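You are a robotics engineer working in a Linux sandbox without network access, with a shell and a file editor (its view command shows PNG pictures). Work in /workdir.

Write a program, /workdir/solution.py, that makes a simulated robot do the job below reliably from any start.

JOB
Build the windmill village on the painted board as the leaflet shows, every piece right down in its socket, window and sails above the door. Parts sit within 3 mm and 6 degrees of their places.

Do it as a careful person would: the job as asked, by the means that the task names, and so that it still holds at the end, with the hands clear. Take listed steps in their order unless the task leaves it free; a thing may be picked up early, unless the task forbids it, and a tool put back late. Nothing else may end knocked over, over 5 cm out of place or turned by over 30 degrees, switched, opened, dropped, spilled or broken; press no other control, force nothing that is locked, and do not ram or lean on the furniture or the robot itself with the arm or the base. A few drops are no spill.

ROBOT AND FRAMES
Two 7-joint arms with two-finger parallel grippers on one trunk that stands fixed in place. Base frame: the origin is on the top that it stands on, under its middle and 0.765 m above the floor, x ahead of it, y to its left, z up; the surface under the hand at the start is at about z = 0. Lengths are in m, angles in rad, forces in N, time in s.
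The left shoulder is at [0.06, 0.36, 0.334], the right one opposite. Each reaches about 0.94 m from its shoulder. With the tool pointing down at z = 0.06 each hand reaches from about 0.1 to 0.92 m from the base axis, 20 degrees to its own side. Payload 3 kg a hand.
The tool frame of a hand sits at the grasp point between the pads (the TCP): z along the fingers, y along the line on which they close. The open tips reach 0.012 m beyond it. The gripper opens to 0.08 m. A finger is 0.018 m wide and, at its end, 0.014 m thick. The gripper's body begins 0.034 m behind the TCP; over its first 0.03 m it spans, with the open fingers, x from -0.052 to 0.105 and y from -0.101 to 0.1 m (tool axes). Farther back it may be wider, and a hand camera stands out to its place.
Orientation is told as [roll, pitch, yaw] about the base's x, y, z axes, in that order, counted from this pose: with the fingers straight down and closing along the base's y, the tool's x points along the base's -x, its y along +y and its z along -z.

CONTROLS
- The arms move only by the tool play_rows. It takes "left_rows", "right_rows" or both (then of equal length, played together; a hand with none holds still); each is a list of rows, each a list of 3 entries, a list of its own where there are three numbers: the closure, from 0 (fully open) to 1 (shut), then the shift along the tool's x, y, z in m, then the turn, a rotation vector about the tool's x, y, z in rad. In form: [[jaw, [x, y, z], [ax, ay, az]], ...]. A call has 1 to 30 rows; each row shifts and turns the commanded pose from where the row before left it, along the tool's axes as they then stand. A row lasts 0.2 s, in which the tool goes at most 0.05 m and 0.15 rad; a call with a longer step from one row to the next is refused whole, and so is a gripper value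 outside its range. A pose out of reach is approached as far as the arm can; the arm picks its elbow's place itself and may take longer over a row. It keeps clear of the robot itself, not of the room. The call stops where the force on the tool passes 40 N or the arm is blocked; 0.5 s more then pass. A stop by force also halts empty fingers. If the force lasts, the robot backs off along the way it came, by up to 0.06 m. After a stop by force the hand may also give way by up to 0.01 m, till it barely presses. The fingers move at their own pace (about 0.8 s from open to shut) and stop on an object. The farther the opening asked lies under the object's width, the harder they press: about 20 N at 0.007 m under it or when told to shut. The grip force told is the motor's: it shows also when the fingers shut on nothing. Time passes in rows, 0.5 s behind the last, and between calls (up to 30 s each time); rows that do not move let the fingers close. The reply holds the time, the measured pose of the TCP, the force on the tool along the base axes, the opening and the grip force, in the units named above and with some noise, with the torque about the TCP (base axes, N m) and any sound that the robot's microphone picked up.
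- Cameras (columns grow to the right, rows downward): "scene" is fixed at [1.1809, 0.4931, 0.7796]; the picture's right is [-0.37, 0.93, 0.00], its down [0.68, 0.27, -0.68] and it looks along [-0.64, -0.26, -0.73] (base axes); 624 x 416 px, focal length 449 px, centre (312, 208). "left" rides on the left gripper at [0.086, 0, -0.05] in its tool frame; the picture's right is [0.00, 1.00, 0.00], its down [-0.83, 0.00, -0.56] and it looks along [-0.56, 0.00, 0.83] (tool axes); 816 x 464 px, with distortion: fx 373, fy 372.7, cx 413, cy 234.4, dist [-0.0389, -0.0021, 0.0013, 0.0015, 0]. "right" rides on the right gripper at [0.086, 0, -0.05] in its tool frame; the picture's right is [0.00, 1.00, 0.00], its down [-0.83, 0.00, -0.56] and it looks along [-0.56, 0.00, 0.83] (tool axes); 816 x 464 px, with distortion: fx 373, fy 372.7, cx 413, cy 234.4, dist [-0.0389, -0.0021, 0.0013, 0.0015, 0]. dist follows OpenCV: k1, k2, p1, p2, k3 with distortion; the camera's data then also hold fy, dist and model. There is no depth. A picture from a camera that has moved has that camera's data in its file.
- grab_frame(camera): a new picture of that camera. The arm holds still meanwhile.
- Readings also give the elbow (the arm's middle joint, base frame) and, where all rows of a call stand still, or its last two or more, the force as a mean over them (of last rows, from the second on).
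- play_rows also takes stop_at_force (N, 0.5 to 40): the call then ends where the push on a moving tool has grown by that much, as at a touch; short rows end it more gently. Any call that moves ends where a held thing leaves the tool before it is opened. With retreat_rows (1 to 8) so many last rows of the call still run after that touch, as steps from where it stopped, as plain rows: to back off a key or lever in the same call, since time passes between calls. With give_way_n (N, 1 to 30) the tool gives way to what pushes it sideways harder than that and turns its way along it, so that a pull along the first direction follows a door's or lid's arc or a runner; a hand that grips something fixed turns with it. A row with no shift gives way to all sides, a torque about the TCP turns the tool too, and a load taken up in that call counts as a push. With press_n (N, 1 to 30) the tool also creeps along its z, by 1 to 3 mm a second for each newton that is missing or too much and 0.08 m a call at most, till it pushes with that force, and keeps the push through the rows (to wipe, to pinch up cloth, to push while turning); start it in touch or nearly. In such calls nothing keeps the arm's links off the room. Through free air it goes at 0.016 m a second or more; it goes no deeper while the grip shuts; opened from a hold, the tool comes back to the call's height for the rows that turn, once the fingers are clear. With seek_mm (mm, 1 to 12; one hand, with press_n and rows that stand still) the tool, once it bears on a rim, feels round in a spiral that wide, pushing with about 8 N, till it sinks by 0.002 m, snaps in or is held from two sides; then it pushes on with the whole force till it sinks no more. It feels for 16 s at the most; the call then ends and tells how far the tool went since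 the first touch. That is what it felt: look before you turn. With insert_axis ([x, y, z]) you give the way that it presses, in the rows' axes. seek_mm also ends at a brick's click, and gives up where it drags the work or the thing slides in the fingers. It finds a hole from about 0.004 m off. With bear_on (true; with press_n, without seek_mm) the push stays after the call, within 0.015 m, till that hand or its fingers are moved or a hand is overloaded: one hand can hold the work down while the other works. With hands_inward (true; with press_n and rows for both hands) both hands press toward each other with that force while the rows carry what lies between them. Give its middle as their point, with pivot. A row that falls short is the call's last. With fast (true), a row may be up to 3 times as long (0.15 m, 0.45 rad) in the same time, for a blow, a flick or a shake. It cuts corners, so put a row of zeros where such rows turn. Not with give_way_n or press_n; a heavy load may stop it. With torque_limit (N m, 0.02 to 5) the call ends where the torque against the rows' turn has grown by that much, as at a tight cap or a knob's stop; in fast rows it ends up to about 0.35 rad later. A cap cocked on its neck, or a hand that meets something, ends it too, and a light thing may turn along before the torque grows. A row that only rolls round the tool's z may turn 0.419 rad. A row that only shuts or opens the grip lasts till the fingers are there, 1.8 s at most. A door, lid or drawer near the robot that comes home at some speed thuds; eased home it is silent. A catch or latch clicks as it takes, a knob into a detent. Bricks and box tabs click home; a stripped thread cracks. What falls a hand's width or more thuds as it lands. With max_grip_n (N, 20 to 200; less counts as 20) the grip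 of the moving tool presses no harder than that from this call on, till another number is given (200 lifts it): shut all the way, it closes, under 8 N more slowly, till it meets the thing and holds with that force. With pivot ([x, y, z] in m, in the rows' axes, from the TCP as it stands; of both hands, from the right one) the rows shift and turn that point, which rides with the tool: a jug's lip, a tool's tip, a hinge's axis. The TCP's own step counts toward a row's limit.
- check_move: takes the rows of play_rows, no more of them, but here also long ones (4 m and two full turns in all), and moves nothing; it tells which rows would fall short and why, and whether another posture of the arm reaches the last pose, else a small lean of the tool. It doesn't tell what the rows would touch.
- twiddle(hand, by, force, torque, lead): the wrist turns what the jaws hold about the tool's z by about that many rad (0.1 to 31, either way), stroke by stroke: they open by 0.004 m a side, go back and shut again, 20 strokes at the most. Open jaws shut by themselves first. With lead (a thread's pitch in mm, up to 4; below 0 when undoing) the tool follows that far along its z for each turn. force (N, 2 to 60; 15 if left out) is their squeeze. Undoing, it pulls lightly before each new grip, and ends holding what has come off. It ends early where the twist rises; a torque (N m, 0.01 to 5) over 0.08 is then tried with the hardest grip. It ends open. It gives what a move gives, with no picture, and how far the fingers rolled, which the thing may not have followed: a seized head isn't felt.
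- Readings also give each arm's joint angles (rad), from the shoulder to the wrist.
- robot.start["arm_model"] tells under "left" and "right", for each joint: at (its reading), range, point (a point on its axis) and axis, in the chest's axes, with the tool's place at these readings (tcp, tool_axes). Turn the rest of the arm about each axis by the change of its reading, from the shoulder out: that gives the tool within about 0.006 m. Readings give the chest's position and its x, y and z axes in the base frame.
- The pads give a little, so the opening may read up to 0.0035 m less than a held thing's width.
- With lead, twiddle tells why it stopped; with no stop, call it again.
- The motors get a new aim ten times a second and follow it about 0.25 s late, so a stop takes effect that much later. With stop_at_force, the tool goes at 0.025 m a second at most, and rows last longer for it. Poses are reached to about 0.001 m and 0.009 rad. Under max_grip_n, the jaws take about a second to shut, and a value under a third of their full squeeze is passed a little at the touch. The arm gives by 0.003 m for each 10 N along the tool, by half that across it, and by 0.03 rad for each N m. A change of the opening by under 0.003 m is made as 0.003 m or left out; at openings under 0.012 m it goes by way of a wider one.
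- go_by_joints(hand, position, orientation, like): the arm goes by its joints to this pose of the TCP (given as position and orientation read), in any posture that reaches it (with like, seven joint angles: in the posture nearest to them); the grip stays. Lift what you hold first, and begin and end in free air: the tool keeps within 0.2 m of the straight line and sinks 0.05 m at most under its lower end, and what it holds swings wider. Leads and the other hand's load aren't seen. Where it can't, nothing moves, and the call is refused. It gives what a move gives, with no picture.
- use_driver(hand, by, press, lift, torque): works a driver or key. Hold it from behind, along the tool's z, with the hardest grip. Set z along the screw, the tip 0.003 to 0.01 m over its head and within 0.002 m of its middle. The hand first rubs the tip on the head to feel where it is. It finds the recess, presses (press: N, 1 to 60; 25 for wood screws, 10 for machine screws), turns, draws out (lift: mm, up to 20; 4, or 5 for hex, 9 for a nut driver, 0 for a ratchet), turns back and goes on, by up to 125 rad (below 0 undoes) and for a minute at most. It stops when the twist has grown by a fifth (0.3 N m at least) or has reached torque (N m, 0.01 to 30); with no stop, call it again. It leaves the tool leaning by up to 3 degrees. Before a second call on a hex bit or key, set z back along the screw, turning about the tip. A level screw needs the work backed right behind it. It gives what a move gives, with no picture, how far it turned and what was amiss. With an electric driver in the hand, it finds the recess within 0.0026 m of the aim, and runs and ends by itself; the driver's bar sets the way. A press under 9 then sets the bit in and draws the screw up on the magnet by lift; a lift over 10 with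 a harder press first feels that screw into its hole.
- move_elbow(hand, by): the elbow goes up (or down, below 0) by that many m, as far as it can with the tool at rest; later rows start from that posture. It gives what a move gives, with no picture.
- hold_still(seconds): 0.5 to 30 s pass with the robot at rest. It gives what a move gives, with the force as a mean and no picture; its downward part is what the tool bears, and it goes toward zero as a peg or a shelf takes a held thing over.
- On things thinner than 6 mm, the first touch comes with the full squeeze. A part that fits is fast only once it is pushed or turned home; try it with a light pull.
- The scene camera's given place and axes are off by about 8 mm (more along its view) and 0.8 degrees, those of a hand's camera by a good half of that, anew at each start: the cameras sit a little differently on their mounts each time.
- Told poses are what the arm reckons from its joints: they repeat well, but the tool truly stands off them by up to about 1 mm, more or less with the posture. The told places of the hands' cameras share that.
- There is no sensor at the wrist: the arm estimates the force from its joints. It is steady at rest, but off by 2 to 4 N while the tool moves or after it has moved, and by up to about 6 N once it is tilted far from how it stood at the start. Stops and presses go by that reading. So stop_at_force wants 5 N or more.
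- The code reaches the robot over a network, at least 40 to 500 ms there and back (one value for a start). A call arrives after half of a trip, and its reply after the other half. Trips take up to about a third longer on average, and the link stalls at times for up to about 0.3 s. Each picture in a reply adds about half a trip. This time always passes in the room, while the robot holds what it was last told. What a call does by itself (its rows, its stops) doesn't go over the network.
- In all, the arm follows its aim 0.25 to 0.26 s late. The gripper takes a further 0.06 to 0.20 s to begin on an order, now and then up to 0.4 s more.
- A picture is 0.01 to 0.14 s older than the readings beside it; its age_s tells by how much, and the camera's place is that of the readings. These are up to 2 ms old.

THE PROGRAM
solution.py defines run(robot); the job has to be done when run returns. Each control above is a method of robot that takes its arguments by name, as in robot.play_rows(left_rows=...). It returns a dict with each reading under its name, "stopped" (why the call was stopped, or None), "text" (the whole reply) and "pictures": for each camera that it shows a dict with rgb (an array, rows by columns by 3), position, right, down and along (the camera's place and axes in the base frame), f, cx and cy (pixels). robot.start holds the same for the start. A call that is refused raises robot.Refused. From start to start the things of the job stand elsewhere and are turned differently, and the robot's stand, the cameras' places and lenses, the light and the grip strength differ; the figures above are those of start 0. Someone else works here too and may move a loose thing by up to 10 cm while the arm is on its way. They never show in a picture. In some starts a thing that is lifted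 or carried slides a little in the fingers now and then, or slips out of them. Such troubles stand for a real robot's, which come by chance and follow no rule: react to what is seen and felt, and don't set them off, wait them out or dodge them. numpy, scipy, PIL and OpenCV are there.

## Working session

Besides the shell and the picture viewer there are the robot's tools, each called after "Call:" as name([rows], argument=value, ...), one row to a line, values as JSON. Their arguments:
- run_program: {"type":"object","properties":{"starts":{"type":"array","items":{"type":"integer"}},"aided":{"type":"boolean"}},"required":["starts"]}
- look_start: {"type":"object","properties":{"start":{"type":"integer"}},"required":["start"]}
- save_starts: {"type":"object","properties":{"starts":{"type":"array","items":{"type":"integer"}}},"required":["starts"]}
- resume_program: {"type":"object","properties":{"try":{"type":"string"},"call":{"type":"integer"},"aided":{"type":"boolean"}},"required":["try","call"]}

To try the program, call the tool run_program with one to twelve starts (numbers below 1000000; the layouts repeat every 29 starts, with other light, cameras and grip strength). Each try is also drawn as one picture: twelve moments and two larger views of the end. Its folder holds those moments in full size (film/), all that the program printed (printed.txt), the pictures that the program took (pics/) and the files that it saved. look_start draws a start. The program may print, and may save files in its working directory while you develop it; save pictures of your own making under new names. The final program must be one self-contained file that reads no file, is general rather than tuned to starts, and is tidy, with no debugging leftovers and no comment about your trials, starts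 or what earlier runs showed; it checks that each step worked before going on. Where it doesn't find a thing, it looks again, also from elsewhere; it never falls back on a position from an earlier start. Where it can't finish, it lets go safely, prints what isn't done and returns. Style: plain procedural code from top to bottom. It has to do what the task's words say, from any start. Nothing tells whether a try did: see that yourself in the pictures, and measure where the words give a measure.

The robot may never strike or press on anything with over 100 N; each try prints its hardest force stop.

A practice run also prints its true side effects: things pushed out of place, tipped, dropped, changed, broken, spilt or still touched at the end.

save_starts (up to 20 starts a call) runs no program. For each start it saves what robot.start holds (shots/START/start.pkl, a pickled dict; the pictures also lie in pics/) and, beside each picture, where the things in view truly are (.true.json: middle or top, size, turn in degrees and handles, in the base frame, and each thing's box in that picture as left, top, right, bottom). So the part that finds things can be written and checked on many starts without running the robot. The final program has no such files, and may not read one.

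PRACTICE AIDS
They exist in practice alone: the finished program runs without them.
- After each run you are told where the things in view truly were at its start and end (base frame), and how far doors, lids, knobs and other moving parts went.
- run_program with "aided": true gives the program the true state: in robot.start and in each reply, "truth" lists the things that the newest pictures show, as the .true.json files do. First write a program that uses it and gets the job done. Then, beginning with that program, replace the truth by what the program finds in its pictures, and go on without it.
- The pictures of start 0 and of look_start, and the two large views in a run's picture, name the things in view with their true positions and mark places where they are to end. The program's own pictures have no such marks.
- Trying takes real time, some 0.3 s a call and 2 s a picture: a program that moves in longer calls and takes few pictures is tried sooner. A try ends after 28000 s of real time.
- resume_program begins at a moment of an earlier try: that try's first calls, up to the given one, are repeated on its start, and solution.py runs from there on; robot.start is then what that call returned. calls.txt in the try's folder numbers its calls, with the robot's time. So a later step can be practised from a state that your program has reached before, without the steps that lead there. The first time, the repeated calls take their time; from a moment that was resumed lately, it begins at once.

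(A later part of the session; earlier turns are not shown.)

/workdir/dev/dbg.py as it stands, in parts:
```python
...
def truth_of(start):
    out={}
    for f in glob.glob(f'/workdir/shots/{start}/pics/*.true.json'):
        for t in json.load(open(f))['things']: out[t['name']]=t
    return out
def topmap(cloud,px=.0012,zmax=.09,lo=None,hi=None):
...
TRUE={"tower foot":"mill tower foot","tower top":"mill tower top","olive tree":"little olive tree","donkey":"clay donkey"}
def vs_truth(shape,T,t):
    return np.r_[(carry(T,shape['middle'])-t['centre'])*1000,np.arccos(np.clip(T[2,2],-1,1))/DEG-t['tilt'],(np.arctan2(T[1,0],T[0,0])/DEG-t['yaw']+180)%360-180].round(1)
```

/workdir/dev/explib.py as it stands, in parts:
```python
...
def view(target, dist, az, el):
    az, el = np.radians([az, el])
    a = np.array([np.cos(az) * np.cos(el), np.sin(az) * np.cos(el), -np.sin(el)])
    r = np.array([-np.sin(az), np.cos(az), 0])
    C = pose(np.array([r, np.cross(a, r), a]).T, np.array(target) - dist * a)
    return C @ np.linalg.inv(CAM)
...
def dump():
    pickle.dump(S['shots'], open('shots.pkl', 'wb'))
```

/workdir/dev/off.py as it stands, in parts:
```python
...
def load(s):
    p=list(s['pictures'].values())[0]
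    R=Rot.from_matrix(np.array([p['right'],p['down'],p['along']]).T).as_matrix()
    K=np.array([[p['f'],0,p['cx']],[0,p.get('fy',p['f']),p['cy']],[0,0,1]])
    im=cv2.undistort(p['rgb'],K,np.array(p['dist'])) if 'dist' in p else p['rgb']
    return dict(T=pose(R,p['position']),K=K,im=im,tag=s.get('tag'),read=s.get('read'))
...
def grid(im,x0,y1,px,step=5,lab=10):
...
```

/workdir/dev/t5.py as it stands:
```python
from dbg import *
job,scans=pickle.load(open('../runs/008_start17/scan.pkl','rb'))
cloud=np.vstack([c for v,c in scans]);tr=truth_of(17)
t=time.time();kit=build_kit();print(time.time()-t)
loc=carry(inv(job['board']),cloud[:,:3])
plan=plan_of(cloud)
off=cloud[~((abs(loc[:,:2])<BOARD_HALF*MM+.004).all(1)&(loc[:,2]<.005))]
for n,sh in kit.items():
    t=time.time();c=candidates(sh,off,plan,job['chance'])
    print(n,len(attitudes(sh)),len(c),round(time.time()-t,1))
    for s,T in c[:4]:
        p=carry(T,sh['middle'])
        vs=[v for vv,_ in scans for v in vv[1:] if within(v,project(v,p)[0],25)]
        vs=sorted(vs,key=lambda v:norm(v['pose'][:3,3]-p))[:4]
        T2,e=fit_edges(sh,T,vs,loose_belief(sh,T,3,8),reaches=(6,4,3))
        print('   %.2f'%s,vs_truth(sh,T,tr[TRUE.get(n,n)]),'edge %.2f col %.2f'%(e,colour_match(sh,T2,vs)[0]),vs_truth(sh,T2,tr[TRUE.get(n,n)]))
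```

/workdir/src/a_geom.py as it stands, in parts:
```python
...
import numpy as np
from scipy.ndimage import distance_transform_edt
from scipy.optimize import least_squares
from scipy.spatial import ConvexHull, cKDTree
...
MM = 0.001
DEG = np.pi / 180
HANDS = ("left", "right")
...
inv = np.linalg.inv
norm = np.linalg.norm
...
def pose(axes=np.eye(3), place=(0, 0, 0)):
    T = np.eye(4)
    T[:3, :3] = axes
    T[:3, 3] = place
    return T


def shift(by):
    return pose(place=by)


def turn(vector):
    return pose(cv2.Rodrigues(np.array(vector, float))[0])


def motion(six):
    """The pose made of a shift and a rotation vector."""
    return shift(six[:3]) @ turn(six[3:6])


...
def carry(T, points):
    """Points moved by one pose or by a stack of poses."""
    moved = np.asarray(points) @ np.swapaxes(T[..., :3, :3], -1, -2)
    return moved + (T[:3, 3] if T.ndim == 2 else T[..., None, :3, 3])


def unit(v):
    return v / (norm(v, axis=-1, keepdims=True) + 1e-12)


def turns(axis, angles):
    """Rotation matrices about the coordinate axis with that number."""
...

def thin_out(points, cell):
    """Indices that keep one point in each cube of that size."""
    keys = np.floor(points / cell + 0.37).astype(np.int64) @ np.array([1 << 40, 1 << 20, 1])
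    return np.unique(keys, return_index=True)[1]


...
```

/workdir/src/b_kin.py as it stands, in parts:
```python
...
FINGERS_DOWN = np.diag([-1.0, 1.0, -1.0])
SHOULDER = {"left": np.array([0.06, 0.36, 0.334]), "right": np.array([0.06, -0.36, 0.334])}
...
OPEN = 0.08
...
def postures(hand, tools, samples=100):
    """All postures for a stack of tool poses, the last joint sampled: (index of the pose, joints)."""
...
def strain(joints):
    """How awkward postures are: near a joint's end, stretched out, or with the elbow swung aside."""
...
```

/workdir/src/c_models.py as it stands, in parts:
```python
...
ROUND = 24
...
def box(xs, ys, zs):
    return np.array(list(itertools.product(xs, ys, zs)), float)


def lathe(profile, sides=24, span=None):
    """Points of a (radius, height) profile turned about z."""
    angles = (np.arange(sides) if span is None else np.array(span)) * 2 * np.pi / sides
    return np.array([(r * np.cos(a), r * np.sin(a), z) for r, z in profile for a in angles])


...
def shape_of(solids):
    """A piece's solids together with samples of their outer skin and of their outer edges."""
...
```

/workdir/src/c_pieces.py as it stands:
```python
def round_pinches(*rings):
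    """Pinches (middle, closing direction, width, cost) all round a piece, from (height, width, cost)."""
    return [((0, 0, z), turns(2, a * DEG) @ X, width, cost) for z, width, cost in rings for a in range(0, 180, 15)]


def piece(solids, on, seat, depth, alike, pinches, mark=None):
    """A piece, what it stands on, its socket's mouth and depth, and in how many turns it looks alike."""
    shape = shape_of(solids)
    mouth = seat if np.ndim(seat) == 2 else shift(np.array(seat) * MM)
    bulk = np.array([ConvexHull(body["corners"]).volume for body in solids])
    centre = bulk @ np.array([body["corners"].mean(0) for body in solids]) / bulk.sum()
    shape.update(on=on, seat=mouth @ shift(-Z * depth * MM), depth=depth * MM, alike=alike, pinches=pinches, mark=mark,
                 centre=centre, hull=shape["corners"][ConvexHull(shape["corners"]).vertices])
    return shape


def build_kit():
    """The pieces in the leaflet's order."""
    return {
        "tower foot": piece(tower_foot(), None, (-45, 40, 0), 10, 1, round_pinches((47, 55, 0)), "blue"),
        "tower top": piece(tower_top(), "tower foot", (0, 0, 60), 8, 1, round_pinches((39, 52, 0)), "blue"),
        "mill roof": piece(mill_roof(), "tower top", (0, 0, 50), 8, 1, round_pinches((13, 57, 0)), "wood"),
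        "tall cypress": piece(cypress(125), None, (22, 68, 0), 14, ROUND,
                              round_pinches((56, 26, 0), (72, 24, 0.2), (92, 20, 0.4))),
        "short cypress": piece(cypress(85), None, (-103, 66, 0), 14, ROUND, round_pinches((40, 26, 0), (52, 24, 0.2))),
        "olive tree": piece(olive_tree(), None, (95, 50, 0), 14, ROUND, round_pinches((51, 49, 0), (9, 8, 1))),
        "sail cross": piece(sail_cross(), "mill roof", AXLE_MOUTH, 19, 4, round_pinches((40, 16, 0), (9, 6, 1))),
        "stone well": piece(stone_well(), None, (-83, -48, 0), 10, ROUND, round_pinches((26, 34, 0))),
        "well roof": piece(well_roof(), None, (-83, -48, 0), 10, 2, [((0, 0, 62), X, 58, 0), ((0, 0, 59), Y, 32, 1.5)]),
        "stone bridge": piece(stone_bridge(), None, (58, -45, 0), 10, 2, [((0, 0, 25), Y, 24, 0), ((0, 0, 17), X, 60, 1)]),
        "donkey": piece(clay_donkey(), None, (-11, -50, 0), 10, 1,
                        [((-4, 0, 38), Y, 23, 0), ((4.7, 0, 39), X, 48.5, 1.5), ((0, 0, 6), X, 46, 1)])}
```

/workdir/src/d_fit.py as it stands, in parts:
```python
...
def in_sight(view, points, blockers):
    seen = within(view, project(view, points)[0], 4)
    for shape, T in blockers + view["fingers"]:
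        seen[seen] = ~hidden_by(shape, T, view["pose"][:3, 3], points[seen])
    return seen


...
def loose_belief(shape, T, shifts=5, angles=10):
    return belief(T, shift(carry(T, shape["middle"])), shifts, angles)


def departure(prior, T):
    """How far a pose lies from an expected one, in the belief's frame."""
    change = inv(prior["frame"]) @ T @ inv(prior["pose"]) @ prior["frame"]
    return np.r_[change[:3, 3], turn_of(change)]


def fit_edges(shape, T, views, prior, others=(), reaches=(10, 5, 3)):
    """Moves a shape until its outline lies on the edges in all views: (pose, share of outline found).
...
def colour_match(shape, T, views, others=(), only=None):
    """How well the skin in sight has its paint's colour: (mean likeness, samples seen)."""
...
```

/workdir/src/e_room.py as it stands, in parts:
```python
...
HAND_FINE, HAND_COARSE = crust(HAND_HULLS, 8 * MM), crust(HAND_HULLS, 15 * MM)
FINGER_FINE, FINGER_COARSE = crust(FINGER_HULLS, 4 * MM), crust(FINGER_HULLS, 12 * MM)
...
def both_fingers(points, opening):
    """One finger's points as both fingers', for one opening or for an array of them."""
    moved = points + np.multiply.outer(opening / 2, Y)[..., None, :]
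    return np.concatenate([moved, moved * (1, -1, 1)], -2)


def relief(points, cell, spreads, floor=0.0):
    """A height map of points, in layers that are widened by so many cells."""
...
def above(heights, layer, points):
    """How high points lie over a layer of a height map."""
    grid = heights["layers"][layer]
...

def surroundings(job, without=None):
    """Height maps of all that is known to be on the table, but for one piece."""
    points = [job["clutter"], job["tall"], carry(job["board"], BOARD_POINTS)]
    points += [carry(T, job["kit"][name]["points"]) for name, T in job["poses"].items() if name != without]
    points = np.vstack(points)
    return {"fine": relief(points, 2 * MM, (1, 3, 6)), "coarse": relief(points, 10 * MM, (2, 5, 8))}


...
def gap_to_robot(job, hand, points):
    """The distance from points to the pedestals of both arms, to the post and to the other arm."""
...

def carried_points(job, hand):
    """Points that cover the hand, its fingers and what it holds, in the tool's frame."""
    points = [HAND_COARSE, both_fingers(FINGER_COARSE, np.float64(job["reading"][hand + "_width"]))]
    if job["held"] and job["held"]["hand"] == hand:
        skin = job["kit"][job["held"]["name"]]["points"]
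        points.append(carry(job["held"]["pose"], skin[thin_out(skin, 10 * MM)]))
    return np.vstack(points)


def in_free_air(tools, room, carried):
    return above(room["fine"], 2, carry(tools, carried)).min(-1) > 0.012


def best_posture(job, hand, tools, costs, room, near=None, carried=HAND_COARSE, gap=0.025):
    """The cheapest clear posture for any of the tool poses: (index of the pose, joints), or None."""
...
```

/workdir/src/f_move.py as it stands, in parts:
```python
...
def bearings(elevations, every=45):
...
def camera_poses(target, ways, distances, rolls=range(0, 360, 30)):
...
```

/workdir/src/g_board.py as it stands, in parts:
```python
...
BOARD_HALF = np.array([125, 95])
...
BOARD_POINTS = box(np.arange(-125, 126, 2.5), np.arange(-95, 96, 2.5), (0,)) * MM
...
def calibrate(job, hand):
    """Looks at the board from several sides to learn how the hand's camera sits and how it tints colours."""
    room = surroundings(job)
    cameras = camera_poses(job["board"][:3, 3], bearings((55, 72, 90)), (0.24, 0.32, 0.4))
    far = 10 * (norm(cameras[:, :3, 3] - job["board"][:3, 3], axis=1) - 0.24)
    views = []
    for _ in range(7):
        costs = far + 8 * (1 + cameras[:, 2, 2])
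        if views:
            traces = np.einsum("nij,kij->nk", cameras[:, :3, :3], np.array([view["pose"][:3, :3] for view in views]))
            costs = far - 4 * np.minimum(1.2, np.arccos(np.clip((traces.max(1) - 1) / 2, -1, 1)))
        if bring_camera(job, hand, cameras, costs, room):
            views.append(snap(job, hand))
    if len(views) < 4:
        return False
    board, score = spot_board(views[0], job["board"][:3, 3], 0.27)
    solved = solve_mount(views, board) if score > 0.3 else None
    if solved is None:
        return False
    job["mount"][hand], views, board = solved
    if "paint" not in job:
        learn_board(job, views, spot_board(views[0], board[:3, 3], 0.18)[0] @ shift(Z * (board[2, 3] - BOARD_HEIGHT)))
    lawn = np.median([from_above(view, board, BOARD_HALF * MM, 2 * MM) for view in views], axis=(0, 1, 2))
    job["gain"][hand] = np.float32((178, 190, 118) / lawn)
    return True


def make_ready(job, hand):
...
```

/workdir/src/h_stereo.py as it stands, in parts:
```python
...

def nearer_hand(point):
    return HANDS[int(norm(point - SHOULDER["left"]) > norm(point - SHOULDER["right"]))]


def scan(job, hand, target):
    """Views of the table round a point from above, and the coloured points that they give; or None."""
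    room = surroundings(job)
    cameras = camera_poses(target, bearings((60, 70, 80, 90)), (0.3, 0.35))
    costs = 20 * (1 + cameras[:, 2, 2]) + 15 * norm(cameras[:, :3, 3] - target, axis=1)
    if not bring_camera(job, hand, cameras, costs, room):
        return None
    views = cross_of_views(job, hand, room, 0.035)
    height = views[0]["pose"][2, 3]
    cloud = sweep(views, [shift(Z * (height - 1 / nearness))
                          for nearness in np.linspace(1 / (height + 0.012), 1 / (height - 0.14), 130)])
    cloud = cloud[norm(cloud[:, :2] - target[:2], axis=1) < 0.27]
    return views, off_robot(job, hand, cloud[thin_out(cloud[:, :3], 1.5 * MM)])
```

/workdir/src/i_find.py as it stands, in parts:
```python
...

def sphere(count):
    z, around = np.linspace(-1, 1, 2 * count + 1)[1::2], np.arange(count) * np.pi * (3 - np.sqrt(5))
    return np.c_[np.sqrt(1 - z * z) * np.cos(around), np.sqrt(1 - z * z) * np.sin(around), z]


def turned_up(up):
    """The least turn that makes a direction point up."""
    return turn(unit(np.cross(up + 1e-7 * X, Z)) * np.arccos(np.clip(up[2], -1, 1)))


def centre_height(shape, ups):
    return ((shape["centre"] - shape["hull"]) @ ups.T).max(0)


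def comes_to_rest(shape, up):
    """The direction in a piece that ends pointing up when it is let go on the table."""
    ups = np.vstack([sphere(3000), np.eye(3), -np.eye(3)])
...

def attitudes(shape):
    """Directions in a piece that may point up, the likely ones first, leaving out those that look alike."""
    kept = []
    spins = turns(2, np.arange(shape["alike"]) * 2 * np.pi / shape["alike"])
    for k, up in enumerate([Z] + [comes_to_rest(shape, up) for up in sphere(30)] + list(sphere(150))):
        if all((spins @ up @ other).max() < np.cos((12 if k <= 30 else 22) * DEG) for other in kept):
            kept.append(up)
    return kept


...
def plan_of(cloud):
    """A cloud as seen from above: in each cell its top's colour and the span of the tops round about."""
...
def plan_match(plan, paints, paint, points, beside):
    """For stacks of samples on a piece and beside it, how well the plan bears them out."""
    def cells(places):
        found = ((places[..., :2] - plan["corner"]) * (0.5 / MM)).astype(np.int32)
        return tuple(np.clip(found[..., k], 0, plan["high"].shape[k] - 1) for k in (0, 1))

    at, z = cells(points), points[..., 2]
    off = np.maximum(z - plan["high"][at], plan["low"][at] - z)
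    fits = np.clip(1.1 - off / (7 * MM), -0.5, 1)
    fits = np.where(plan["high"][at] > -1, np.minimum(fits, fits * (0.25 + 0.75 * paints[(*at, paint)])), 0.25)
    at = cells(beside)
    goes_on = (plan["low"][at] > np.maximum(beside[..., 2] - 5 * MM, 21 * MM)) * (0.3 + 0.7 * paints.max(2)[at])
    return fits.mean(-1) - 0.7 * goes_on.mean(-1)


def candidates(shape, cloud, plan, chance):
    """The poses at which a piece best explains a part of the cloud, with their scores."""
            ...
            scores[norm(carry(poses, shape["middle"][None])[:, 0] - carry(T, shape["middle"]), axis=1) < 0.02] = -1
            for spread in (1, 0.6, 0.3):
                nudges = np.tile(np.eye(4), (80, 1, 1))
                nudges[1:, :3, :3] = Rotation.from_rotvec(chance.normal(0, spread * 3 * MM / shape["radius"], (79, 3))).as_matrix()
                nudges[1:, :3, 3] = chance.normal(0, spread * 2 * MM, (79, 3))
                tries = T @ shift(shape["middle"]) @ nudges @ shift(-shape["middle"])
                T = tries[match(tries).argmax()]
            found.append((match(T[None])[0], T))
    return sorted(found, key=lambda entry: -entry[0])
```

```bash
cd /workdir && python3 - <<'E'
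p='src/g_board.py';s=open(p).read()
a=s.index('    cameras = camera_poses(job["board"][:3, 3], bearings((55');b=s.index('        costs = far + 8')
s=s[:a]+'''    views = []
    for x, y, distance in ((0, 0, 0.25), (-0.07, -0.03, 0.2), (0.07, -0.03, 0.2), (0, 0, 0.34), (0, -0.07, 0.22),
                           (-0.07, 0.04, 0.26), (0.07, 0.04, 0.26), (0, 0, 0.18)):
        target = carry(job["board"], (x, y, 0))
        cameras = camera_poses(target, bearings((55, 72, 90)), distance + np.array([0, 0.07, 0.14]))
        far = 20 * (norm(cameras[:, :3, 3] - target, axis=1) - distance)
'''+s[b:]
s=s.replace("    if len(views) < 4:\n        return False\n    board","    if len(views) < 5:\n        return False\n    board")
open(p,'w').write(s)
E
cd dev && cat > t7.py <<'E'
from dbg import *
job,scans=pickle.load(open('../runs/008_start17/scan.pkl','rb'))
for vs,c in scans:
    for v in vs: v['pose']=v['pose']@shift((0,0,-.0073))
    c[:,2]+=.0073
pickle.dump((job,scans),open('s17.pkl','wb'))
E
python3 t7.py; sed -i "s#../runs/008_start17/scan.pkl#s17.pkl#" t5.py
```

```text
(no output)
```

```bash
cd /workdir && python3 - <<'E'
p='src/i_find.py';s=open(p).read()
s=s.replace('''    spins = turns(2, np.arange(shape["alike"]) * 2 * np.pi / shape["alike"])
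    for k, up in enumerate(''','''    spins = turns(2, np.linspace(0, 2 * np.pi, ROUND if shape["mark"] else shape["alike"], endpoint=False))
    for k, up in enumerate(''')
s=s.replace('''(0.3 + 0.7 * paints.max(2)[at])''','''(0.3 + 0.7 * paints[at].max(-1))''')
s+='''def face_mark(shape, T, views):
    """Spins a round piece till its door, window or axle block lies on that colour: (pose, how clearly)."""
    spun = [T @ turn(Z * a * DEG) for a in range(0, 360, 6)]
    matches = np.array([colour_match(shape, pose_, views, only=shape["mark"]) for pose_ in spun])
    scores = matches[:, 0] * matches[:, 1] / (matches[:, 1] + 8)
    return spun[scores.argmax()], scores.max()


def likelihood(shape, T):
    """A bonus for a pose in which the piece would stay, and a penalty for one under the table."""
    up = T[2, :3]
    sunk = max(0, -carry(T, shape["hull"])[:, 2].min() - 2 * MM) / (10 * MM)
    return 0.2 * (up[2] > np.cos(12 * DEG)) + 0.1 * (up @ comes_to_rest(shape, up) > np.cos(12 * DEG)) - sunk


def judge(shape, T, views):
    """Fits a guess to the views: (score, pose)."""
    T, edges = fit_edges(shape, T, views, loose_belief(shape, T, 3, 8), reaches=(7, 4, 3))
    if shape["mark"]:
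        T = face_mark(shape, T, views)[0]
        T, edges = fit_edges(shape, T, views, loose_belief(shape, T, 2, 4), reaches=(3,))
    return 1.5 * edges + 0.5 * colour_match(shape, T, views)[0] + likelihood(shape, T), T


def views_on(scans, point):
    """Of each nearby scan the view that shows a point best, and further views where these are few."""
    ranked = []
    for views, _ in scans:
        showing = [view for view in views if in_sight(view, point + sphere(6) * 0.015, []).all()]
        showing.sort(key=lambda view: -unit(point - view["pose"][:3, 3]) @ view["pose"][:3, 2])
        ranked += [(norm(point - view["pose"][:3, 3]) + 0.3 * k, view) for k, view in enumerate(showing)]
    return [view for _, view in sorted(ranked, key=lambda entry: entry[0])[:4]]


def same_pose(shape, T, other, within_=6 * MM):
    return shape["tree"].query(carry(inv(T) @ other, shape["points"][:60]))[0].max() < within_ and T[:3, 2] @ other[:3, 2] > 0.9


def overlap(shape, T, other, other_pose):
    """Whether two pieces would stand in each other."""
    gaps = other["tree"].query(carry(inv(other_pose) @ T, shape["points"][:200]), distance_upper_bound=4 * MM)[0]
    return np.isfinite(gaps).mean() > 0.12 or norm(carry(T, shape["middle"]) - carry(other_pose, other["middle"])) < 0.02


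def on_board(job, points):
    local = carry(inv(job["board"]), points)
    return (abs(local[:, :2]) < BOARD_HALF * MM + 4 * MM).all(1) & (local[:, 2] < 6 * MM)


def on_pieces(job, points):
    near = np.zeros(len(points), bool)
    for name, T in job["poses"].items():
        near |= np.isfinite(job["kit"][name]["tree"].query(carry(inv(T), points), distance_upper_bound=9 * MM)[0])
    return near


def recognise(job, scans, names):
    """Finds these pieces in the scans, the surest first, and notes their poses."""
    cloud = np.vstack([points for _, points in scans])
    plan = plan_of(cloud)
    cloud = cloud[~on_board(job, cloud[:, :3]) & ~on_pieces(job, cloud[:, :3])]
    guesses = []
    for name in names:
        shape, tried = job["kit"][name], []
        found = candidates(shape, cloud, plan, job["chance"])
        for score, T in sorted(found, key=lambda entry: -entry[0] - likelihood(shape, entry[1])):
            views = len(tried) < 8 and not any(same_pose(shape, T, other) for other in tried) and views_on(scans, carry(T, shape["middle"]))
            if views:
                tried.append(T)
                fit, T = judge(shape, T, views)
                guesses.append((score + fit, name, T, score))
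    return guesses


'''
open(p,'w').write(s)
E
cd dev && cat > t5.py <<'E'
from dbg import *
job,scans=pickle.load(open(sys.argv[1],'rb'));tr=truth_of(int(sys.argv[2]))
job['kit']=kit=build_kit();job['poses']={}
t=time.time();G=recognise(job,scans,list(kit));print(time.time()-t)
for n,sh in kit.items():
    for s,_,T,ps in sorted([g for g in G if g[1]==n],key=lambda g:-g[0])[:3]:
        print('%-13s %.2f (%.2f %.2f)'%(n,s,ps,likelihood(sh,T)),*vs_truth(sh,T,tr[TRUE.get(n,n)]))
E
python3 t5.py s17.pkl 17
```

```text
29.342479944229126
tower foot    2.57 (0.73 0.30) -6.1 -2.1 0.4 0.3 77.6
tower foot    2.38 (0.60 0.30) -6.3 -8.0 0.3 0.4 152.0
tower foot    2.31 (0.74 0.10) -6.3 -1.4 -0.7 177.0 -102.2
tower top     2.52 (0.57 0.30) -0.1 -0.3 2.4 2.2 -32.1
tower top     2.26 (0.61 0.10) -0.3 1.5 4.5 171.3 148.2
tower top     2.21 (0.66 0.30) -102.7 -39.8 10.9 3.4 67.2
mill roof     2.65 (0.61 0.30) -0.0 -0.6 0.9 1.2 1.0
mill roof     2.34 (0.44 0.30) -0.0 -1.2 1.7 1.6 -1.4
mill roof     1.40 (0.39 0.10) -115.9 152.5 18.0 55.4 -8.0
tall cypress  2.46 (0.74 0.20) -0.8 0.2 0.3 0.0 -35.6
tall cypress  1.87 (0.71 0.00) -1.4 0.8 -1.8 169.4 -176.1
tall cypress  1.69 (0.63 0.10) 486.2 40.9 -52.5 94.5 175.3
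short cypress 2.46 (0.83 0.10) -0.2 -0.6 1.3 0.1 -138.9
short cypress 2.07 (0.60 0.20) -477.7 -50.8 47.5 -91.4 -131.3
short cypress 1.79 (0.50 0.20) -473.6 -51.2 28.9 -86.7 131.8
olive tree    2.31 (0.82 0.00) -1.0 -0.4 0.4 -0.4 155.5
olive tree    2.04 (0.71 0.10) 1.5 -5.9 3.9 19.5 -126.3
olive tree    1.93 (0.59 0.10) 13.7 -15.7 -21.1 -89.5 0.7
sail cross    2.55 (0.82 0.30) -0.4 -0.1 -0.4 0.1 -90.0
sail cross    1.44 (0.47 0.10) 280.3 -118.6 -0.7 178.0 -39.6
sail cross    1.36 (0.43 0.10) 263.0 -92.9 -1.5 178.2 -134.9
stone well    2.89 (0.85 0.30) -0.2 -0.4 0.1 0.1 33.7
stone well    2.24 (0.88 0.10) -439.8 -29.1 0.6 88.9 90.5
stone well    2.22 (0.93 0.10) 1.9 -1.5 -0.1 171.2 -152.3
well roof     1.94 (0.72 0.04) 0.3 2.1 -0.8 8.4 175.4
well roof     1.88 (0.56 0.20) 0.3 15.8 -0.2 3.9 -179.5
well roof     1.71 (0.62 0.00) 9.2 -1.9 4.0 24.5 175.1
stone bridge  2.66 (0.94 0.10) 0.3 -1.4 0.4 -0.7 179.9
stone bridge  2.19 (0.70 0.30) 154.5 26.1 1.6 -88.4 -151.2
stone bridge  2.05 (0.75 0.10) 543.8 29.7 10.9 6.6 125.3
donkey        2.35 (0.78 0.10) -0.7 -0.2 -1.7 -1.8 0.6
donkey        2.10 (0.64 0.10) -0.9 -0.1 -1.5 0.2 0.6
donkey        1.57 (0.53 0.10) 422.6 -179.9 -9.3 4.0 112.8
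```

```bash
cd /workdir && python3 - <<'E'
p='src/i_find.py';s=open(p).read()
a=s.index('def sphere');b=s.index('def attitudes')
s=s[:a]+s[b:]
a=s.index('def same_pose')
s=s[:a]+'''def same_pose(shape, T, other):
    return T[:3, 2] @ other[:3, 2] > 0.9 and shape["tree"].query(carry(inv(T) @ other, shape["points"][:60]))[0].max() < 6 * MM


def squared_up(shape, T):
    """The pose turned upright or onto a flat, if it is nearly so."""
    for up in (Z, comes_to_rest(shape, T[2, :3])):
        if up @ T[2, :3] > np.cos(15 * DEG):
            middle = carry(T, shape["middle"])
            return shift(middle) @ turned_up(T[:3, :3] @ up) @ shift(-middle) @ T
    return T


def on_board(job, points):
    local = carry(inv(job["board"]), points)
    return (abs(local[:, :2]) < BOARD_HALF * MM + 4 * MM).all(1) & (local[:, 2] < 6 * MM)


def on_piece(shape, T, points, distance):
    return np.isfinite(shape["tree"].query(carry(inv(T), points), distance_upper_bound=distance)[0])


def on_pieces(job, points, distance):
    near = np.zeros(len(points), bool)
    for name, T in job["poses"].items():
        near |= on_piece(job["kit"][name], T, points, distance)
    return near


def recognise(job, scans, names):
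    """Finds these pieces in the scans, the surest first, and notes their poses."""
    cloud = np.vstack([points for _, points in scans])
    plan = plan_of(cloud)
    cloud = cloud[~on_board(job, cloud[:, :3]) & ~on_pieces(job, cloud[:, :3], 7 * MM)]
    guesses = []
    for name in names:
        shape, tried = job["kit"][name], []
        found = candidates(shape, cloud, plan, job["chance"])
        for score, T in sorted(found, key=lambda entry: -entry[0] - likelihood(shape, entry[1])):
            T = squared_up(shape, T)
            if len(tried) < 8 and not any(same_pose(shape, T, other) for other in tried):
                tried.append(T)
                fit, T = judge(shape, T, views_on(scans, carry(T, shape["middle"])))
                doubts = sum(same_pose(shape, T, other) for other in job["refuted"][name])
                guesses.append((score + fit - 0.3 * doubts, name, T))
    for score, name, T in sorted(guesses, key=lambda entry: -entry[0]):
        skin = carry(T, job["kit"][name]["points"][:200])
        if score > 1.8 and name not in job["poses"] and on_pieces(job, skin, 5 * MM).mean() < 0.15:
            job["poses"][name] = T


def note_clutter(job, scans):
    """Keeps the heights of all else that the scans show, in place of what was known there."""
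    cloud = np.vstack([points for _, points in scans])
    cloud = cloud[~on_board(job, cloud[:, :3])]
    for name, T in job["poses"].items():
        near = on_piece(job["kit"][name], T, cloud[:, :3], 10 * MM)
        cloud[near, 2] = np.minimum(cloud[near, 2], min(10 * MM, carry(T, job["kit"][name]["hull"])[:, 2].min()))
    tops = relief(cloud[:, :3], 2 * MM, (0,), floor=-1)
    heights = cv2.medianBlur(tops["layers"][0], 5)
    cells = np.argwhere(heights > -1)
    kept = job["clutter"]
    for views, _ in scans:
        kept = kept[~in_sight(views[0], kept, []) | (norm(kept - views[0]["pose"][:3, 3], axis=1) > 0.4)]
    job["clutter"] = np.vstack([kept, np.c_[tops["corner"] + (cells + 0.5) * tops["cell"], heights[tuple(cells.T)]]])


def survey(job, spots, names):
    """Scans the table at these spots and looks there for the pieces named."""
    scans = []
    for spot in sorted(spots, key=lambda spot: nearer_hand(spot) != job["working"]):
        hand = nearer_hand(spot)
        if 0.1 < reach_to(hand, spot) < 0.95 and make_ready(job, hand):
            scans.append(scan(job, hand, spot))
    scans = [found for found in scans if found and len(found[1])]
    if scans:
        for name in names:
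            job["poses"].pop(name, None)
        recognise(job, scans, names)
        note_clutter(job, scans)


def search(job, name, last_seen):
    """Looks for a piece where it was last seen, then round the board, then farther out."""
    job["poses"].pop(name, None)
    if last_seen is not None:
        survey(job, last_seen * (1, 1, 0) + lathe([(0.06, 0)], 3), [name])
    loose = [other for other in job["kit"] if other not in job["seated"]]
    for xs, ys in (((-0.27, 0, 0.29), (-0.2, -0.04)), ((-0.42, -0.21, 0, 0.21, 0.42), (-0.32, -0.12, 0.08))):
        if name not in job["poses"]:
            survey(job, carry(job["board"], box(xs, ys, (0,))), loose)
    return name in job["poses"]


'''
s=s.replace("    return sorted(found, key=lambda entry: -entry[0])\n","    return found\n")
s=s.replace('''    matches = np.array([colour_match(shape, pose_, views, only=shape["mark"]) for pose_ in spun])''','''    matches = np.array([colour_match(shape, each, views, others, shape["mark"]) for each in spun])''').replace("def face_mark(shape, T, views):","def face_mark(shape, T, views, others=()):")
open(p,'w').write(s)

p='src/a_geom.py';s=open(p).read()
s=s.replace("from scipy.ndimage import distance_transform_edt\n","")
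s=s.replace('''def thin_out(''','''def turned_up(up):
    """The least turn that makes a direction point up."""
    return turn(unit(np.cross(up + 1e-7 * X, Z)) * np.arccos(np.clip(up[2], -1, 1)))


def sphere(count):
    z, around = np.linspace(-1, 1, 2 * count + 1)[1::2], np.arange(count) * np.pi * (3 - np.sqrt(5))
    return np.c_[np.sqrt(1 - z * z) * np.cos(around), np.sqrt(1 - z * z) * np.sin(around), z]


def thin_out(''')
open(p,'w').write(s)

p='src/c_pieces.py';s=open(p).read()
a=s.index('def piece(');b=s.index('def build_kit')
s=s[:a]+'''def grasps_of(pinches):
    """All the ways to hold a piece: the tool's poses in the piece's frame, the widths and the costs."""
    leans = [(turn(Y * a * DEG) @ shift(Z * reach * MM), extra) for a in np.arange(0, 360, 7.5)
             for reach, extra in ((4, 0.1), (0, 0), (-3, 0.1), (-6, 0.4), (-8.5, 1))]
    stack, extras = (np.array(column) for column in zip(*leans))
    grasps = [(pose(np.c_[np.cross(Z, side * across), side * across, -Z], np.array(middle) * MM) @ stack,
               np.full(len(stack), width * MM), cost + extras) for middle, across, width, cost in pinches for side in (1, -1)]
    return [np.concatenate(column) for column in zip(*grasps)]


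UPS = cKDTree(np.vstack([sphere(3000), np.eye(3), -np.eye(3)]))


def tumbling(solids, hull):
    """For each direction that may point up in a piece, its centre's height and the direction it tips over to."""
    bulk = np.array([ConvexHull(body["corners"]).volume for body in solids])
    centre = bulk @ np.array([body["corners"].mean(0) for body in solids]) / bulk.sum()
    heights = ((centre - hull) @ UPS.data.T).max(0)
    near = UPS.query(UPS.data, 19)[1]
    lower = near[np.arange(UPS.n), (heights[near] + 0.1 * MM * (np.arange(19) > 0)).argmin(1)]
    for _ in range(8):
        lower = lower[lower]
    return heights, lower


def comes_to_rest(shape, up):
    return UPS.data[shape["rest"][UPS.query(up)[1]]]


def piece(solids, on, mouth, depth, alike, pinches, mark=None):
    """A piece with what it stands on, its socket's mouth and depth, and in how many turns it looks alike."""
    shape = shape_of(solids)
    mouth = mouth if np.ndim(mouth) == 2 else shift(np.array(mouth) * MM)
    shape.update(on=on, seat=mouth @ shift(-Z * depth * MM), depth=depth * MM, alike=alike, mark=mark,
                 hull=shape["corners"][ConvexHull(shape["corners"]).vertices])
    shape["grasps"], shape["widths"], shape["costs"] = grasps_of(pinches)
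    shape["heights"], shape["rest"] = tumbling(solids, shape["hull"])
    return shape


'''+s[b:]
s=s.replace('round_pinches((47, 55, 0))','round_pinches((47, 55, 0), (14, 58, 2))').replace('round_pinches((39, 52, 0))','round_pinches((39, 52, 0), (16, 53, 2))').replace('(13, 57, 0)','(13.5, 57, 0)').replace('round_pinches((26, 34, 0))','round_pinches((28, 34, 0), (8, 32, 2))').replace('(40, 16, 0)','(41, 16, 0)')
open(p,'w').write(s)

p='src/h_stereo.py';s=open(p).read()
a=s.index('def nearer_hand');b=s.index('def scan')
s=s[:a]+'''def reach_to(hand, point):
    return norm(point[:2] - SHOULDER[hand][:2])


def nearer_hand(point):
    return min(HANDS, key=lambda hand: reach_to(hand, point))


'''+s[b:]
open(p,'w').write(s)

p='src/e_room.py';s=open(p).read()
s=s.replace('relief(points, 2 * MM, (1, 3, 6))','relief(points, 2 * MM, (0, 1, 3, 6))').replace('above(room["fine"], 2, carry(tools, carried))','above(room["fine"], 3, carry(tools, carried))')
a=s.index('def carried_points');b=s.index('def in_free_air')
s=s[:a]+'''def hand_points(opening, shape=None, held=None):
    """Points that cover a hand, its fingers and a piece that it holds, in the tool's frame."""
    points = [HAND_COARSE, both_fingers(FINGER_COARSE, np.float64(opening))]
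    if shape:
        points.append(carry(held, shape["points"][thin_out(shape["points"], 10 * MM)]))
    return np.vstack(points)


def carried_points(job, hand):
    held = job["held"]
    load = (job["kit"][held["name"]], held["pose"]) if held and held["hand"] == hand else ()
    return hand_points(job["reading"][hand + "_width"], *load)


'''+s[b:]
open(p,'w').write(s)

p='src/d_fit.py';s=open(p).read()
s+='''def best_fit(shape, views, prior, others, chance, starts):
    """The best of several fits that begin round the expected pose: (pose, score from 0 to 1)."""
    fits = []
    for k in range(starts):
        start = prior["frame"] @ motion(chance.normal(0, prior["spread"]) * (k > 0)) @ inv(prior["frame"]) @ prior["pose"]
        T, edges = fit_edges(shape, start, views, prior, others)
        score = 0.75 * edges + 0.25 * colour_match(shape, T, views, others)[0]
        fits.append((score - 0.004 * ((departure(prior, T) / prior["spread"]) ** 2).sum(), T, score))
    return max(fits, key=lambda fit: fit[0])[1:]


'''
open(p,'w').write(s)
E
cat > src/j_plan.py <<'E'
# ---------------------------------------------------------------- choosing a grip

PLAY = 13 * MM


def lowest_over(heights, layer, tools, points):
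    """For each tool pose, the least height of its points over a layer of a height map."""
    parts = [above(heights, layer, carry(tools[k:k + 200], points if points.ndim == 2 else points[k:k + 200])).min(1)
             for k in range(0, len(tools), 200)]
    return np.concatenate([np.zeros(0)] + parts)


def clears_piece(shape, up, chosen):
    """Those of the chosen grasps that the open hand can take and leave along a direction in the piece."""
    lying = turned_up(up)
    heights = relief(carry(lying, np.vstack([shape["points"], shape["corners"]])), MM, (1, 4), floor=-1)
    chosen = chosen[shape["grasps"][chosen, :3, 2] @ up < -0.2]
    for points in (HAND_COARSE, HAND_FINE):
        chosen = chosen[lowest_over(heights, 1, lying @ shape["grasps"][chosen], points) > 2.5 * MM]
    fingers = both_fingers(FINGER_FINE, np.minimum(OPEN, shape["widths"][chosen] + PLAY - 4 * MM))
    return chosen[lowest_over(heights, 0, lying @ shape["grasps"][chosen], fingers) > 0.7 * MM]


def crowding(job, hand, room, tools, widths):
    """A cost for how near the hand comes to other things at these poses; infinite where it would touch."""
    costs = np.zeros(len(tools))
    tests = [(FINGER_COARSE, PLAY, 1, 1.5, np.inf), (HAND_COARSE, None, 2, 5, np.inf), (FINGER_FINE, 0, 0, 1, np.inf),
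             (FINGER_FINE, PLAY, 1, 1.5, np.inf), (HAND_FINE, None, 2, 5, np.inf),
             (FINGER_COARSE, PLAY, 2, 3, 0.7), (HAND_COARSE, None, 3, 12, 1)]
    for points, play, layer, margin, cost in tests:
        free = np.flatnonzero(np.isfinite(costs))
        if play is not None:
            points = both_fingers(points, np.minimum(OPEN, widths[free] + play))
        costs[free[lowest_over(room["fine"], layer, tools[free], points) < margin * MM]] += cost
    free = np.flatnonzero(np.isfinite(costs))
    gaps = gap_to_robot(job, hand, carry(tools[free], HAND_COARSE[::6])).min(1, initial=1)
    costs[free] += np.where(gaps > 0.015, np.clip(2 - gaps / 0.025, 0, 2), np.inf)
    return costs


def awkwardness(hand, tools):
    """The strain of the easiest posture for each tool pose; infinite out of reach."""
    costs = np.full(len(tools), np.inf)
    index, joints = postures(hand, tools, 60)
    np.minimum.at(costs, index, strain(joints))
    return costs


def stance_costs(job, hand, room, tools, widths):
    costs = crowding(job, hand, room, tools, widths) + 2 * np.arccos(np.clip(-tools[:, 2, 2], -1, 1)) ** 2
    for failed in job["failed"]:
        costs += 3 * ((abs(tools - failed)[:, :3, :3].max((1, 2)) < 0.3) & (abs(tools - failed)[:, :3, 3].max(1) < 0.02))
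    free = np.isfinite(costs)
    costs[free] += awkwardness(hand, tools[free])
    return costs


def hover_posture(job, hand, tool, way, room, carried):
    """A posture in free air from which the tool gets to its pose against that way, or None."""
    there = best_posture(job, hand, tool[None], [0], room, gap=0.012)
    if there is None:
        return None
    backed = np.array([shift(way * min(d, 0.05) + Z * max(0, d - 0.05)) @ tool for d in np.arange(0.03, 0.26, 0.01)])
    free = in_free_air(shift(-5 * MM * Z) @ backed, room, carried)
    found = best_posture(job, hand, backed[free][:1], [0], room, there[1], gap=0.012)
    return found[1] if found and abs(found[1] - there[1]).max() < 0.9 else None


def seat_of(job, name):
    """Where a piece belongs: over what it stands on as that is, and turned as the board is."""
    shape = job["kit"][name]
    if shape["on"] is None:
        return job["board"] @ shape["seat"]
    seat = job["poses"][shape["on"]] @ shape["seat"]
    return pose(job["board"][:3, :3], seat[:3, 3]) if shape["mark"] else seat


def way_out(job, name):
    """The direction in which a piece lifts off: along its axis where it may stand in a hole, else straight up."""
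    T, seat = job["poses"][name], seat_of(job, name)
    if norm(T[:3, 3] - seat[:3, 3]) < 0.015 and T[:3, 2] @ seat[:3, 2] > 0.95:
        return seat[:3, 2]
    return T[:3, 2] if np.cos(12 * DEG) < T[2, 2] < np.cos(3 * DEG) else Z


def pick_costs(job, hand, name):
    """The cost of each grasp on a piece as it lies."""
    shape, T = job["kit"][name], job["poses"][name]
    costs = np.full(len(shape["grasps"]), np.inf)
    chosen = clears_piece(shape, way_out(job, name) @ T[:3, :3], np.arange(len(costs)))
    costs[chosen] = stance_costs(job, hand, surroundings(job, name), T @ shape["grasps"][chosen], shape["widths"][chosen])
    return costs + shape["costs"]


def pick_posture(job, hand, name, grasp, room):
    shape = job["kit"][name]
    return hover_posture(job, hand, job["poses"][name] @ shape["grasps"][grasp], way_out(job, name), room,
                         hand_points(shape["widths"][grasp] + PLAY))


def spins_of(shape):
    return np.array([turn(Z * 2 * np.pi * k / shape["alike"]) for k in range(shape["alike"])])


def plan_seating(job, hand, name, at_pick):
    """A grasp that serves both where the piece lies and at its seat: (grasp, spin of the piece), or None."""
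    shape, seat = job["kit"][name], seat_of(job, name)
    room, whole = surroundings(job, name), surroundings(job)
    chosen = clears_piece(shape, Z, np.flatnonzero(np.isfinite(at_pick)))
    spins = spins_of(shape)
    spin, grasp = (grid.ravel() for grid in np.meshgrid(np.arange(len(spins)), chosen))
    spun = spins[spin] @ shape["grasps"][grasp]
    _, first, same = np.unique((spun + 1e-7).round(4).reshape(-1, 16) + 0, axis=0, return_index=True, return_inverse=True)
    at_seat = stance_costs(job, hand, room, seat @ spun[first], shape["widths"][grasp[first]])
    if shape["mark"]:
        at_seat += 1.5 * (1 + spun[first, 1, 0])
    costs = at_pick[grasp] + at_seat[same]
    for _ in range(80):
        if not np.isfinite(costs).any():
            break
        k = costs.argmin()
        load = hand_points(shape["widths"][grasp[k]], shape, inv(shape["grasps"][grasp[k]]))
        if pick_posture(job, hand, name, grasp[k], whole) is None:
            at_pick[grasp[k]] = costs[grasp == grasp[k]] = np.inf
        elif hover_posture(job, hand, seat @ spun[k], seat[:3, 2], room, load) is None:
            costs[same == same[k]] = np.inf
        else:
            return grasp[k], spins[spin[k]]
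    return None


def free_spots(job, hand, room, radius):
    """Places on the bare table with that much room round them, the handiest first."""
    spots = carry(job["board"], box(np.arange(-0.4, 0.4, 0.02), np.arange(-0.4, 0.3, 0.02), (0,))) * (1, 1, 0)
    things = room["fine"]["corner"] + np.argwhere(room["fine"]["layers"][0] > 6 * MM) * room["fine"]["cell"]
    space = cKDTree(things).query(spots[:, :2], [12])[0][:, 0]
    seen = np.vstack([job["clutter"], carry(job["board"], BOARD_POINTS)])[:, :2]
    ways = lathe([(1, 0)], 24)[:, :2]
    inside = (np.percentile(seen @ ways.T, 99.5, axis=0) - spots[:, :2] @ ways.T).min(1)
    costs = norm(spots - job["board"][:3, 3], axis=1) - 3 * np.minimum(space, 0.11) - 2 * np.minimum(inside, 0.12)
    for side in (hand, nearer_hand(job["board"][:3, 3])):
        costs += 3 * np.maximum(0, abs(norm(spots[:, :2] - SHOULDER[side][:2], axis=1) - 0.5) - 0.13)
    kept = []
    for k in np.argsort(costs):
        if space[k] > radius and inside[k] > 0.06 and all(norm(spots[k] - other) > 0.035 for other in kept):
            kept.append(spots[k])
    return kept[:8]


def plan_resting(job, hand, name, at_pick):
    """A way to lay the piece on a free spot, as nearly upright as can be: (grasp, pose there), or None."""
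    shape = job["kit"][name]
    room, whole = surroundings(job, name), surroundings(job)
    spots = free_spots(job, hand, room, shape["radius"] + 5 * MM)
    leans = np.array([pose(FINGERS_DOWN) @ turn(Y * a * DEG) for a in np.arange(-75, 76, 7.5)])
    lean, grasp = (grid.ravel() for grid in np.meshgrid(np.arange(len(leans)), np.flatnonzero(np.isfinite(at_pick))))
    if not spots or not len(grasp):
        return None
    laid = leans[lean] @ inv(shape["grasps"][grasp])
    lowest = (laid[:, 2, :3] @ shape["hull"].T).min(1) + laid[:, 2, 3]
    under_hand = np.minimum(carry(leans, HAND_FINE)[..., 2].min(1) - 8 * MM, carry(leans, FINGER_FINE)[..., 2].min(1) - 3 * MM)
    up = UPS.query(laid[:, 2, :3])[1]
    rest = shape["rest"][up]
    tipping = np.arccos(np.clip((laid[:, 2, :3] * UPS.data[rest]).sum(1), -1, 1))
    costs = (at_pick[grasp] + 2 * np.arccos(-leans[lean, 2, 2]) ** 2 + 12 * np.arccos(UPS.data[rest, 2])
             + 5 * tipping + 150 * (shape["heights"][up] - shape["heights"][rest]))
    costs[under_hand[lean] < lowest] = np.inf
    places = np.array([shift(spot) @ turn(Z * a * DEG) for spot in spots for a in range(0, 360, 30)])
    for _ in range(150):
        k = costs.argmin()
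        if np.isinf(costs[k]):
            break
        costs[k] = np.inf
        if not len(clears_piece(shape, laid[k, 2, :3], grasp[k:k + 1])):
            continue
        if pick_posture(job, hand, name, grasp[k], whole) is None:
            costs[grasp == grasp[k]] = np.inf
            continue
        poses, held = places @ shift(-Z * lowest[k]) @ laid[k], shape["grasps"][grasp[k]]
        there = stance_costs(job, hand, room, poses @ held, np.full(len(poses), shape["widths"][grasp[k]]))
        there += np.arange(len(poses)) // 12 * 0.3 + 0.5 * job["chance"].random(len(poses))
        load = hand_points(shape["widths"][grasp[k]], shape, inv(held))
        for n in np.argsort(there)[:4]:
            if np.isfinite(there[n]) and hover_posture(job, hand, poses[n] @ held, Z, room, load) is not None:
                return grasp[k], poses[n]
    return None


E
cat > dev/t8.py <<'E'
from dbg import *
job,scans=pickle.load(open(sys.argv[1],'rb'));tr=truth_of(int(sys.argv[2]))
t=time.time();job['kit']=kit=build_kit();print(time.time()-t);job['poses']={};job['refuted']={n:[] for n in kit};job['failed']=[];job['seated']=[]
if not os.path.exists('p17.pkl'):
    t=time.time();recognise(job,scans,list(kit));print(time.time()-t);pickle.dump(job['poses'],open('p17.pkl','wb'))
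job['poses']=pickle.load(open('p17.pkl','rb'))
note_clutter(job,scans)
cv2.imwrite('../v/a.png',topmap(job['clutter'],.001,.05,lo=(.05,.05),hi=(1.0,.55))[1])
tilt=lambda T:round(np.arccos(np.clip(T[2,2],-1,1))/DEG)
for n,sh in kit.items():
    print(n,*vs_truth(sh,job['poses'][n],tr[TRUE.get(n,n)]))
    for k in range(4):
        t=time.time();c=pick_costs(job,'left',n);t1=time.time()-t;N=np.isfinite(c).sum();p=plan_seating(job,'left',n,c);T0=job['poses'][n]
        if p: T=seat_of(job,n)@p[1]
        else:
            q=plan_resting(job,'left',n,c)
            if not q: print('   none',N);break
            T=q[1]
        g=(p or q)[0];G=sh['grasps'][g];job['poses'][n]=T
        print('   ','seat' if p else 'rest',N,'w',sh['widths'][g],G[:3,3]*1000,'tilts',180-tilt(T0@G),180-tilt(T@G),'piece',tilt(T0),tilt(T),'cost %.1f'%c[g],T[:2,3],'%.1f %.1f s'%(t1,time.time()-t))
        if p: break
        T=shift(T[:3,3])@turned_up(T[:3,:3]@comes_to_rest(sh,T[2,:3]))@pose(T[:3,:3]);job['poses'][n]=shift(-Z*carry(T,sh['hull'])[:,2].min())@T
E
cd dev && python3 t8.py s17.pkl 17
```

```text
0.7044672966003418
29.543087482452393
tower foot -6.1 -2.1 0.4 0.3 77.6
    seat 832 w 0.055 [ 0.  0. 47.] tilts 0 0 piece 0 0 cost 0.0 [0.6  0.14] 0.4 0.7 s
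tower top -0.1 -0.2 2.3 2.5 -32.6
    seat 1067 w 0.052000000000000005 [ 0.  0. 39.] tilts 10 8 piece 2 0 cost 0.1 [0.6  0.14] 0.6 0.9 s
mill roof -0.1 -0.6 0.9 0.9 0.6
    seat 40 w 0.057 [ 0.78  0.78 21.93] tilts 7 8 piece 1 0 cost 1.0 [0.6  0.14] 0.1 0.2 s
tall cypress -0.8 0.2 0.3 0.0 -35.5
    seat 2900 w 0.02 [ 0.  0. 92.] tilts 16 22 piece 7 0 cost 0.6 [0.53 0.11] 1.1 1.7 s
short cypress -0.2 -0.6 1.3 0.2 -153.8
    rest 15 w 0.026000000000000002 [ 7.93 -2.12 37.8 ] tilts 11 7 piece 95 98 cost 1.1 [0.53 0.33] 0.2 0.4 s
    rest 29 w 0.026000000000000002 [ 5.75 -1.54 39.22] tilts 1 0 piece 97 98 cost 0.4 [0.52 0.38] 0.2 0.4 s
    rest 34 w 0.026000000000000002 [ 5.75 -1.54 39.22] tilts 1 0 piece 97 98 cost 0.4 [0.52 0.38] 0.2 0.4 s
    rest 34 w 0.026000000000000002 [ 5.75 -1.54 39.22] tilts 1 0 piece 97 98 cost 0.4 [0.53 0.33] 0.2 0.4 s
olive tree -1.0 -0.4 0.4 -0.5 139.0
    rest 494 w 0.008 [0. 0. 9.] tilts 42 30 piece 154 82 cost 2.2 [0.6  0.34] 0.3 0.6 s
    rest 2 w 0.008 [ 5.81 -5.81 11.2 ] tilts 8 0 piece 67 75 cost 2.7 [0.36 0.11] 0.2 0.4 s
    seat 79 w 0.049 [ 7.11 -4.11 53.2 ] tilts 17 75 piece 67 0 cost 2.8 [0.46 0.13] 0.2 0.3 s
sail cross -0.4 -0.1 -0.4 0.1 -90.0
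    seat 251 w 0.016 [ 0.  -3.  46.2] tilts 30 50 piece 0 80 cost 1.0 [0.6  0.15] 0.2 0.4 s
stone well -0.1 -0.4 0.1 0.2 42.9
    seat 954 w 0.034 [ 3.  -0.  33.2] tilts 30 30 piece 0 0 cost 1.0 [0.63 0.23] 0.6 0.8 s
well roof -0.3 -0.4 1.1 0.2 179.4
    seat 297 w 0.058 [ 0.  0. 62.] tilts 30 30 piece 0 0 cost 0.5 [0.63 0.23] 0.1 0.2 s
stone bridge 0.3 -1.3 0.4 -0.2 179.8
    rest 9 w 0.06 [ 0.    7.85 20.25] tilts 23 52 piece 90 15 cost 4.0 [0.63 0.36] 0.0 0.2 s
    rest 169 w 0.024 [ 0.  0. 25.] tilts 0 0 piece 0 0 cost 1.0 [0.63 0.36] 0.1 0.4 s
    rest 150 w 0.024 [ 0.  0. 25.] tilts 0 0 piece 0 0 cost 0.0 [0.63 0.36] 0.1 0.4 s
    rest 162 w 0.024 [ 0.  0. 25.] tilts 0 0 piece 0 0 cost 0.0 [0.63 0.36] 0.1 0.4 s
donkey -0.7 -0.2 -1.7 -1.8 0.6
    rest 4 w 0.0485 [ 4.7   7.85 42.25] tilts 19 68 piece 86 0 cost 3.6 [0.48 0.37] 0.1 0.3 s
    rest 273 w 0.023 [-4.  0. 38.] tilts 0 0 piece 0 0 cost 0.0 [0.35 0.09] 0.1 0.4 s
    rest 125 w 0.023 [-4.  0. 38.] tilts 0 0 piece 0 0 cost 0.0 [0.35 0.09] 0.1 0.3 s
    rest 125 w 0.023 [-4.  0. 38.] tilts 0 0 piece 0 0 cost 0.0 [0.49 0.38] 0.1 0.3 s
```

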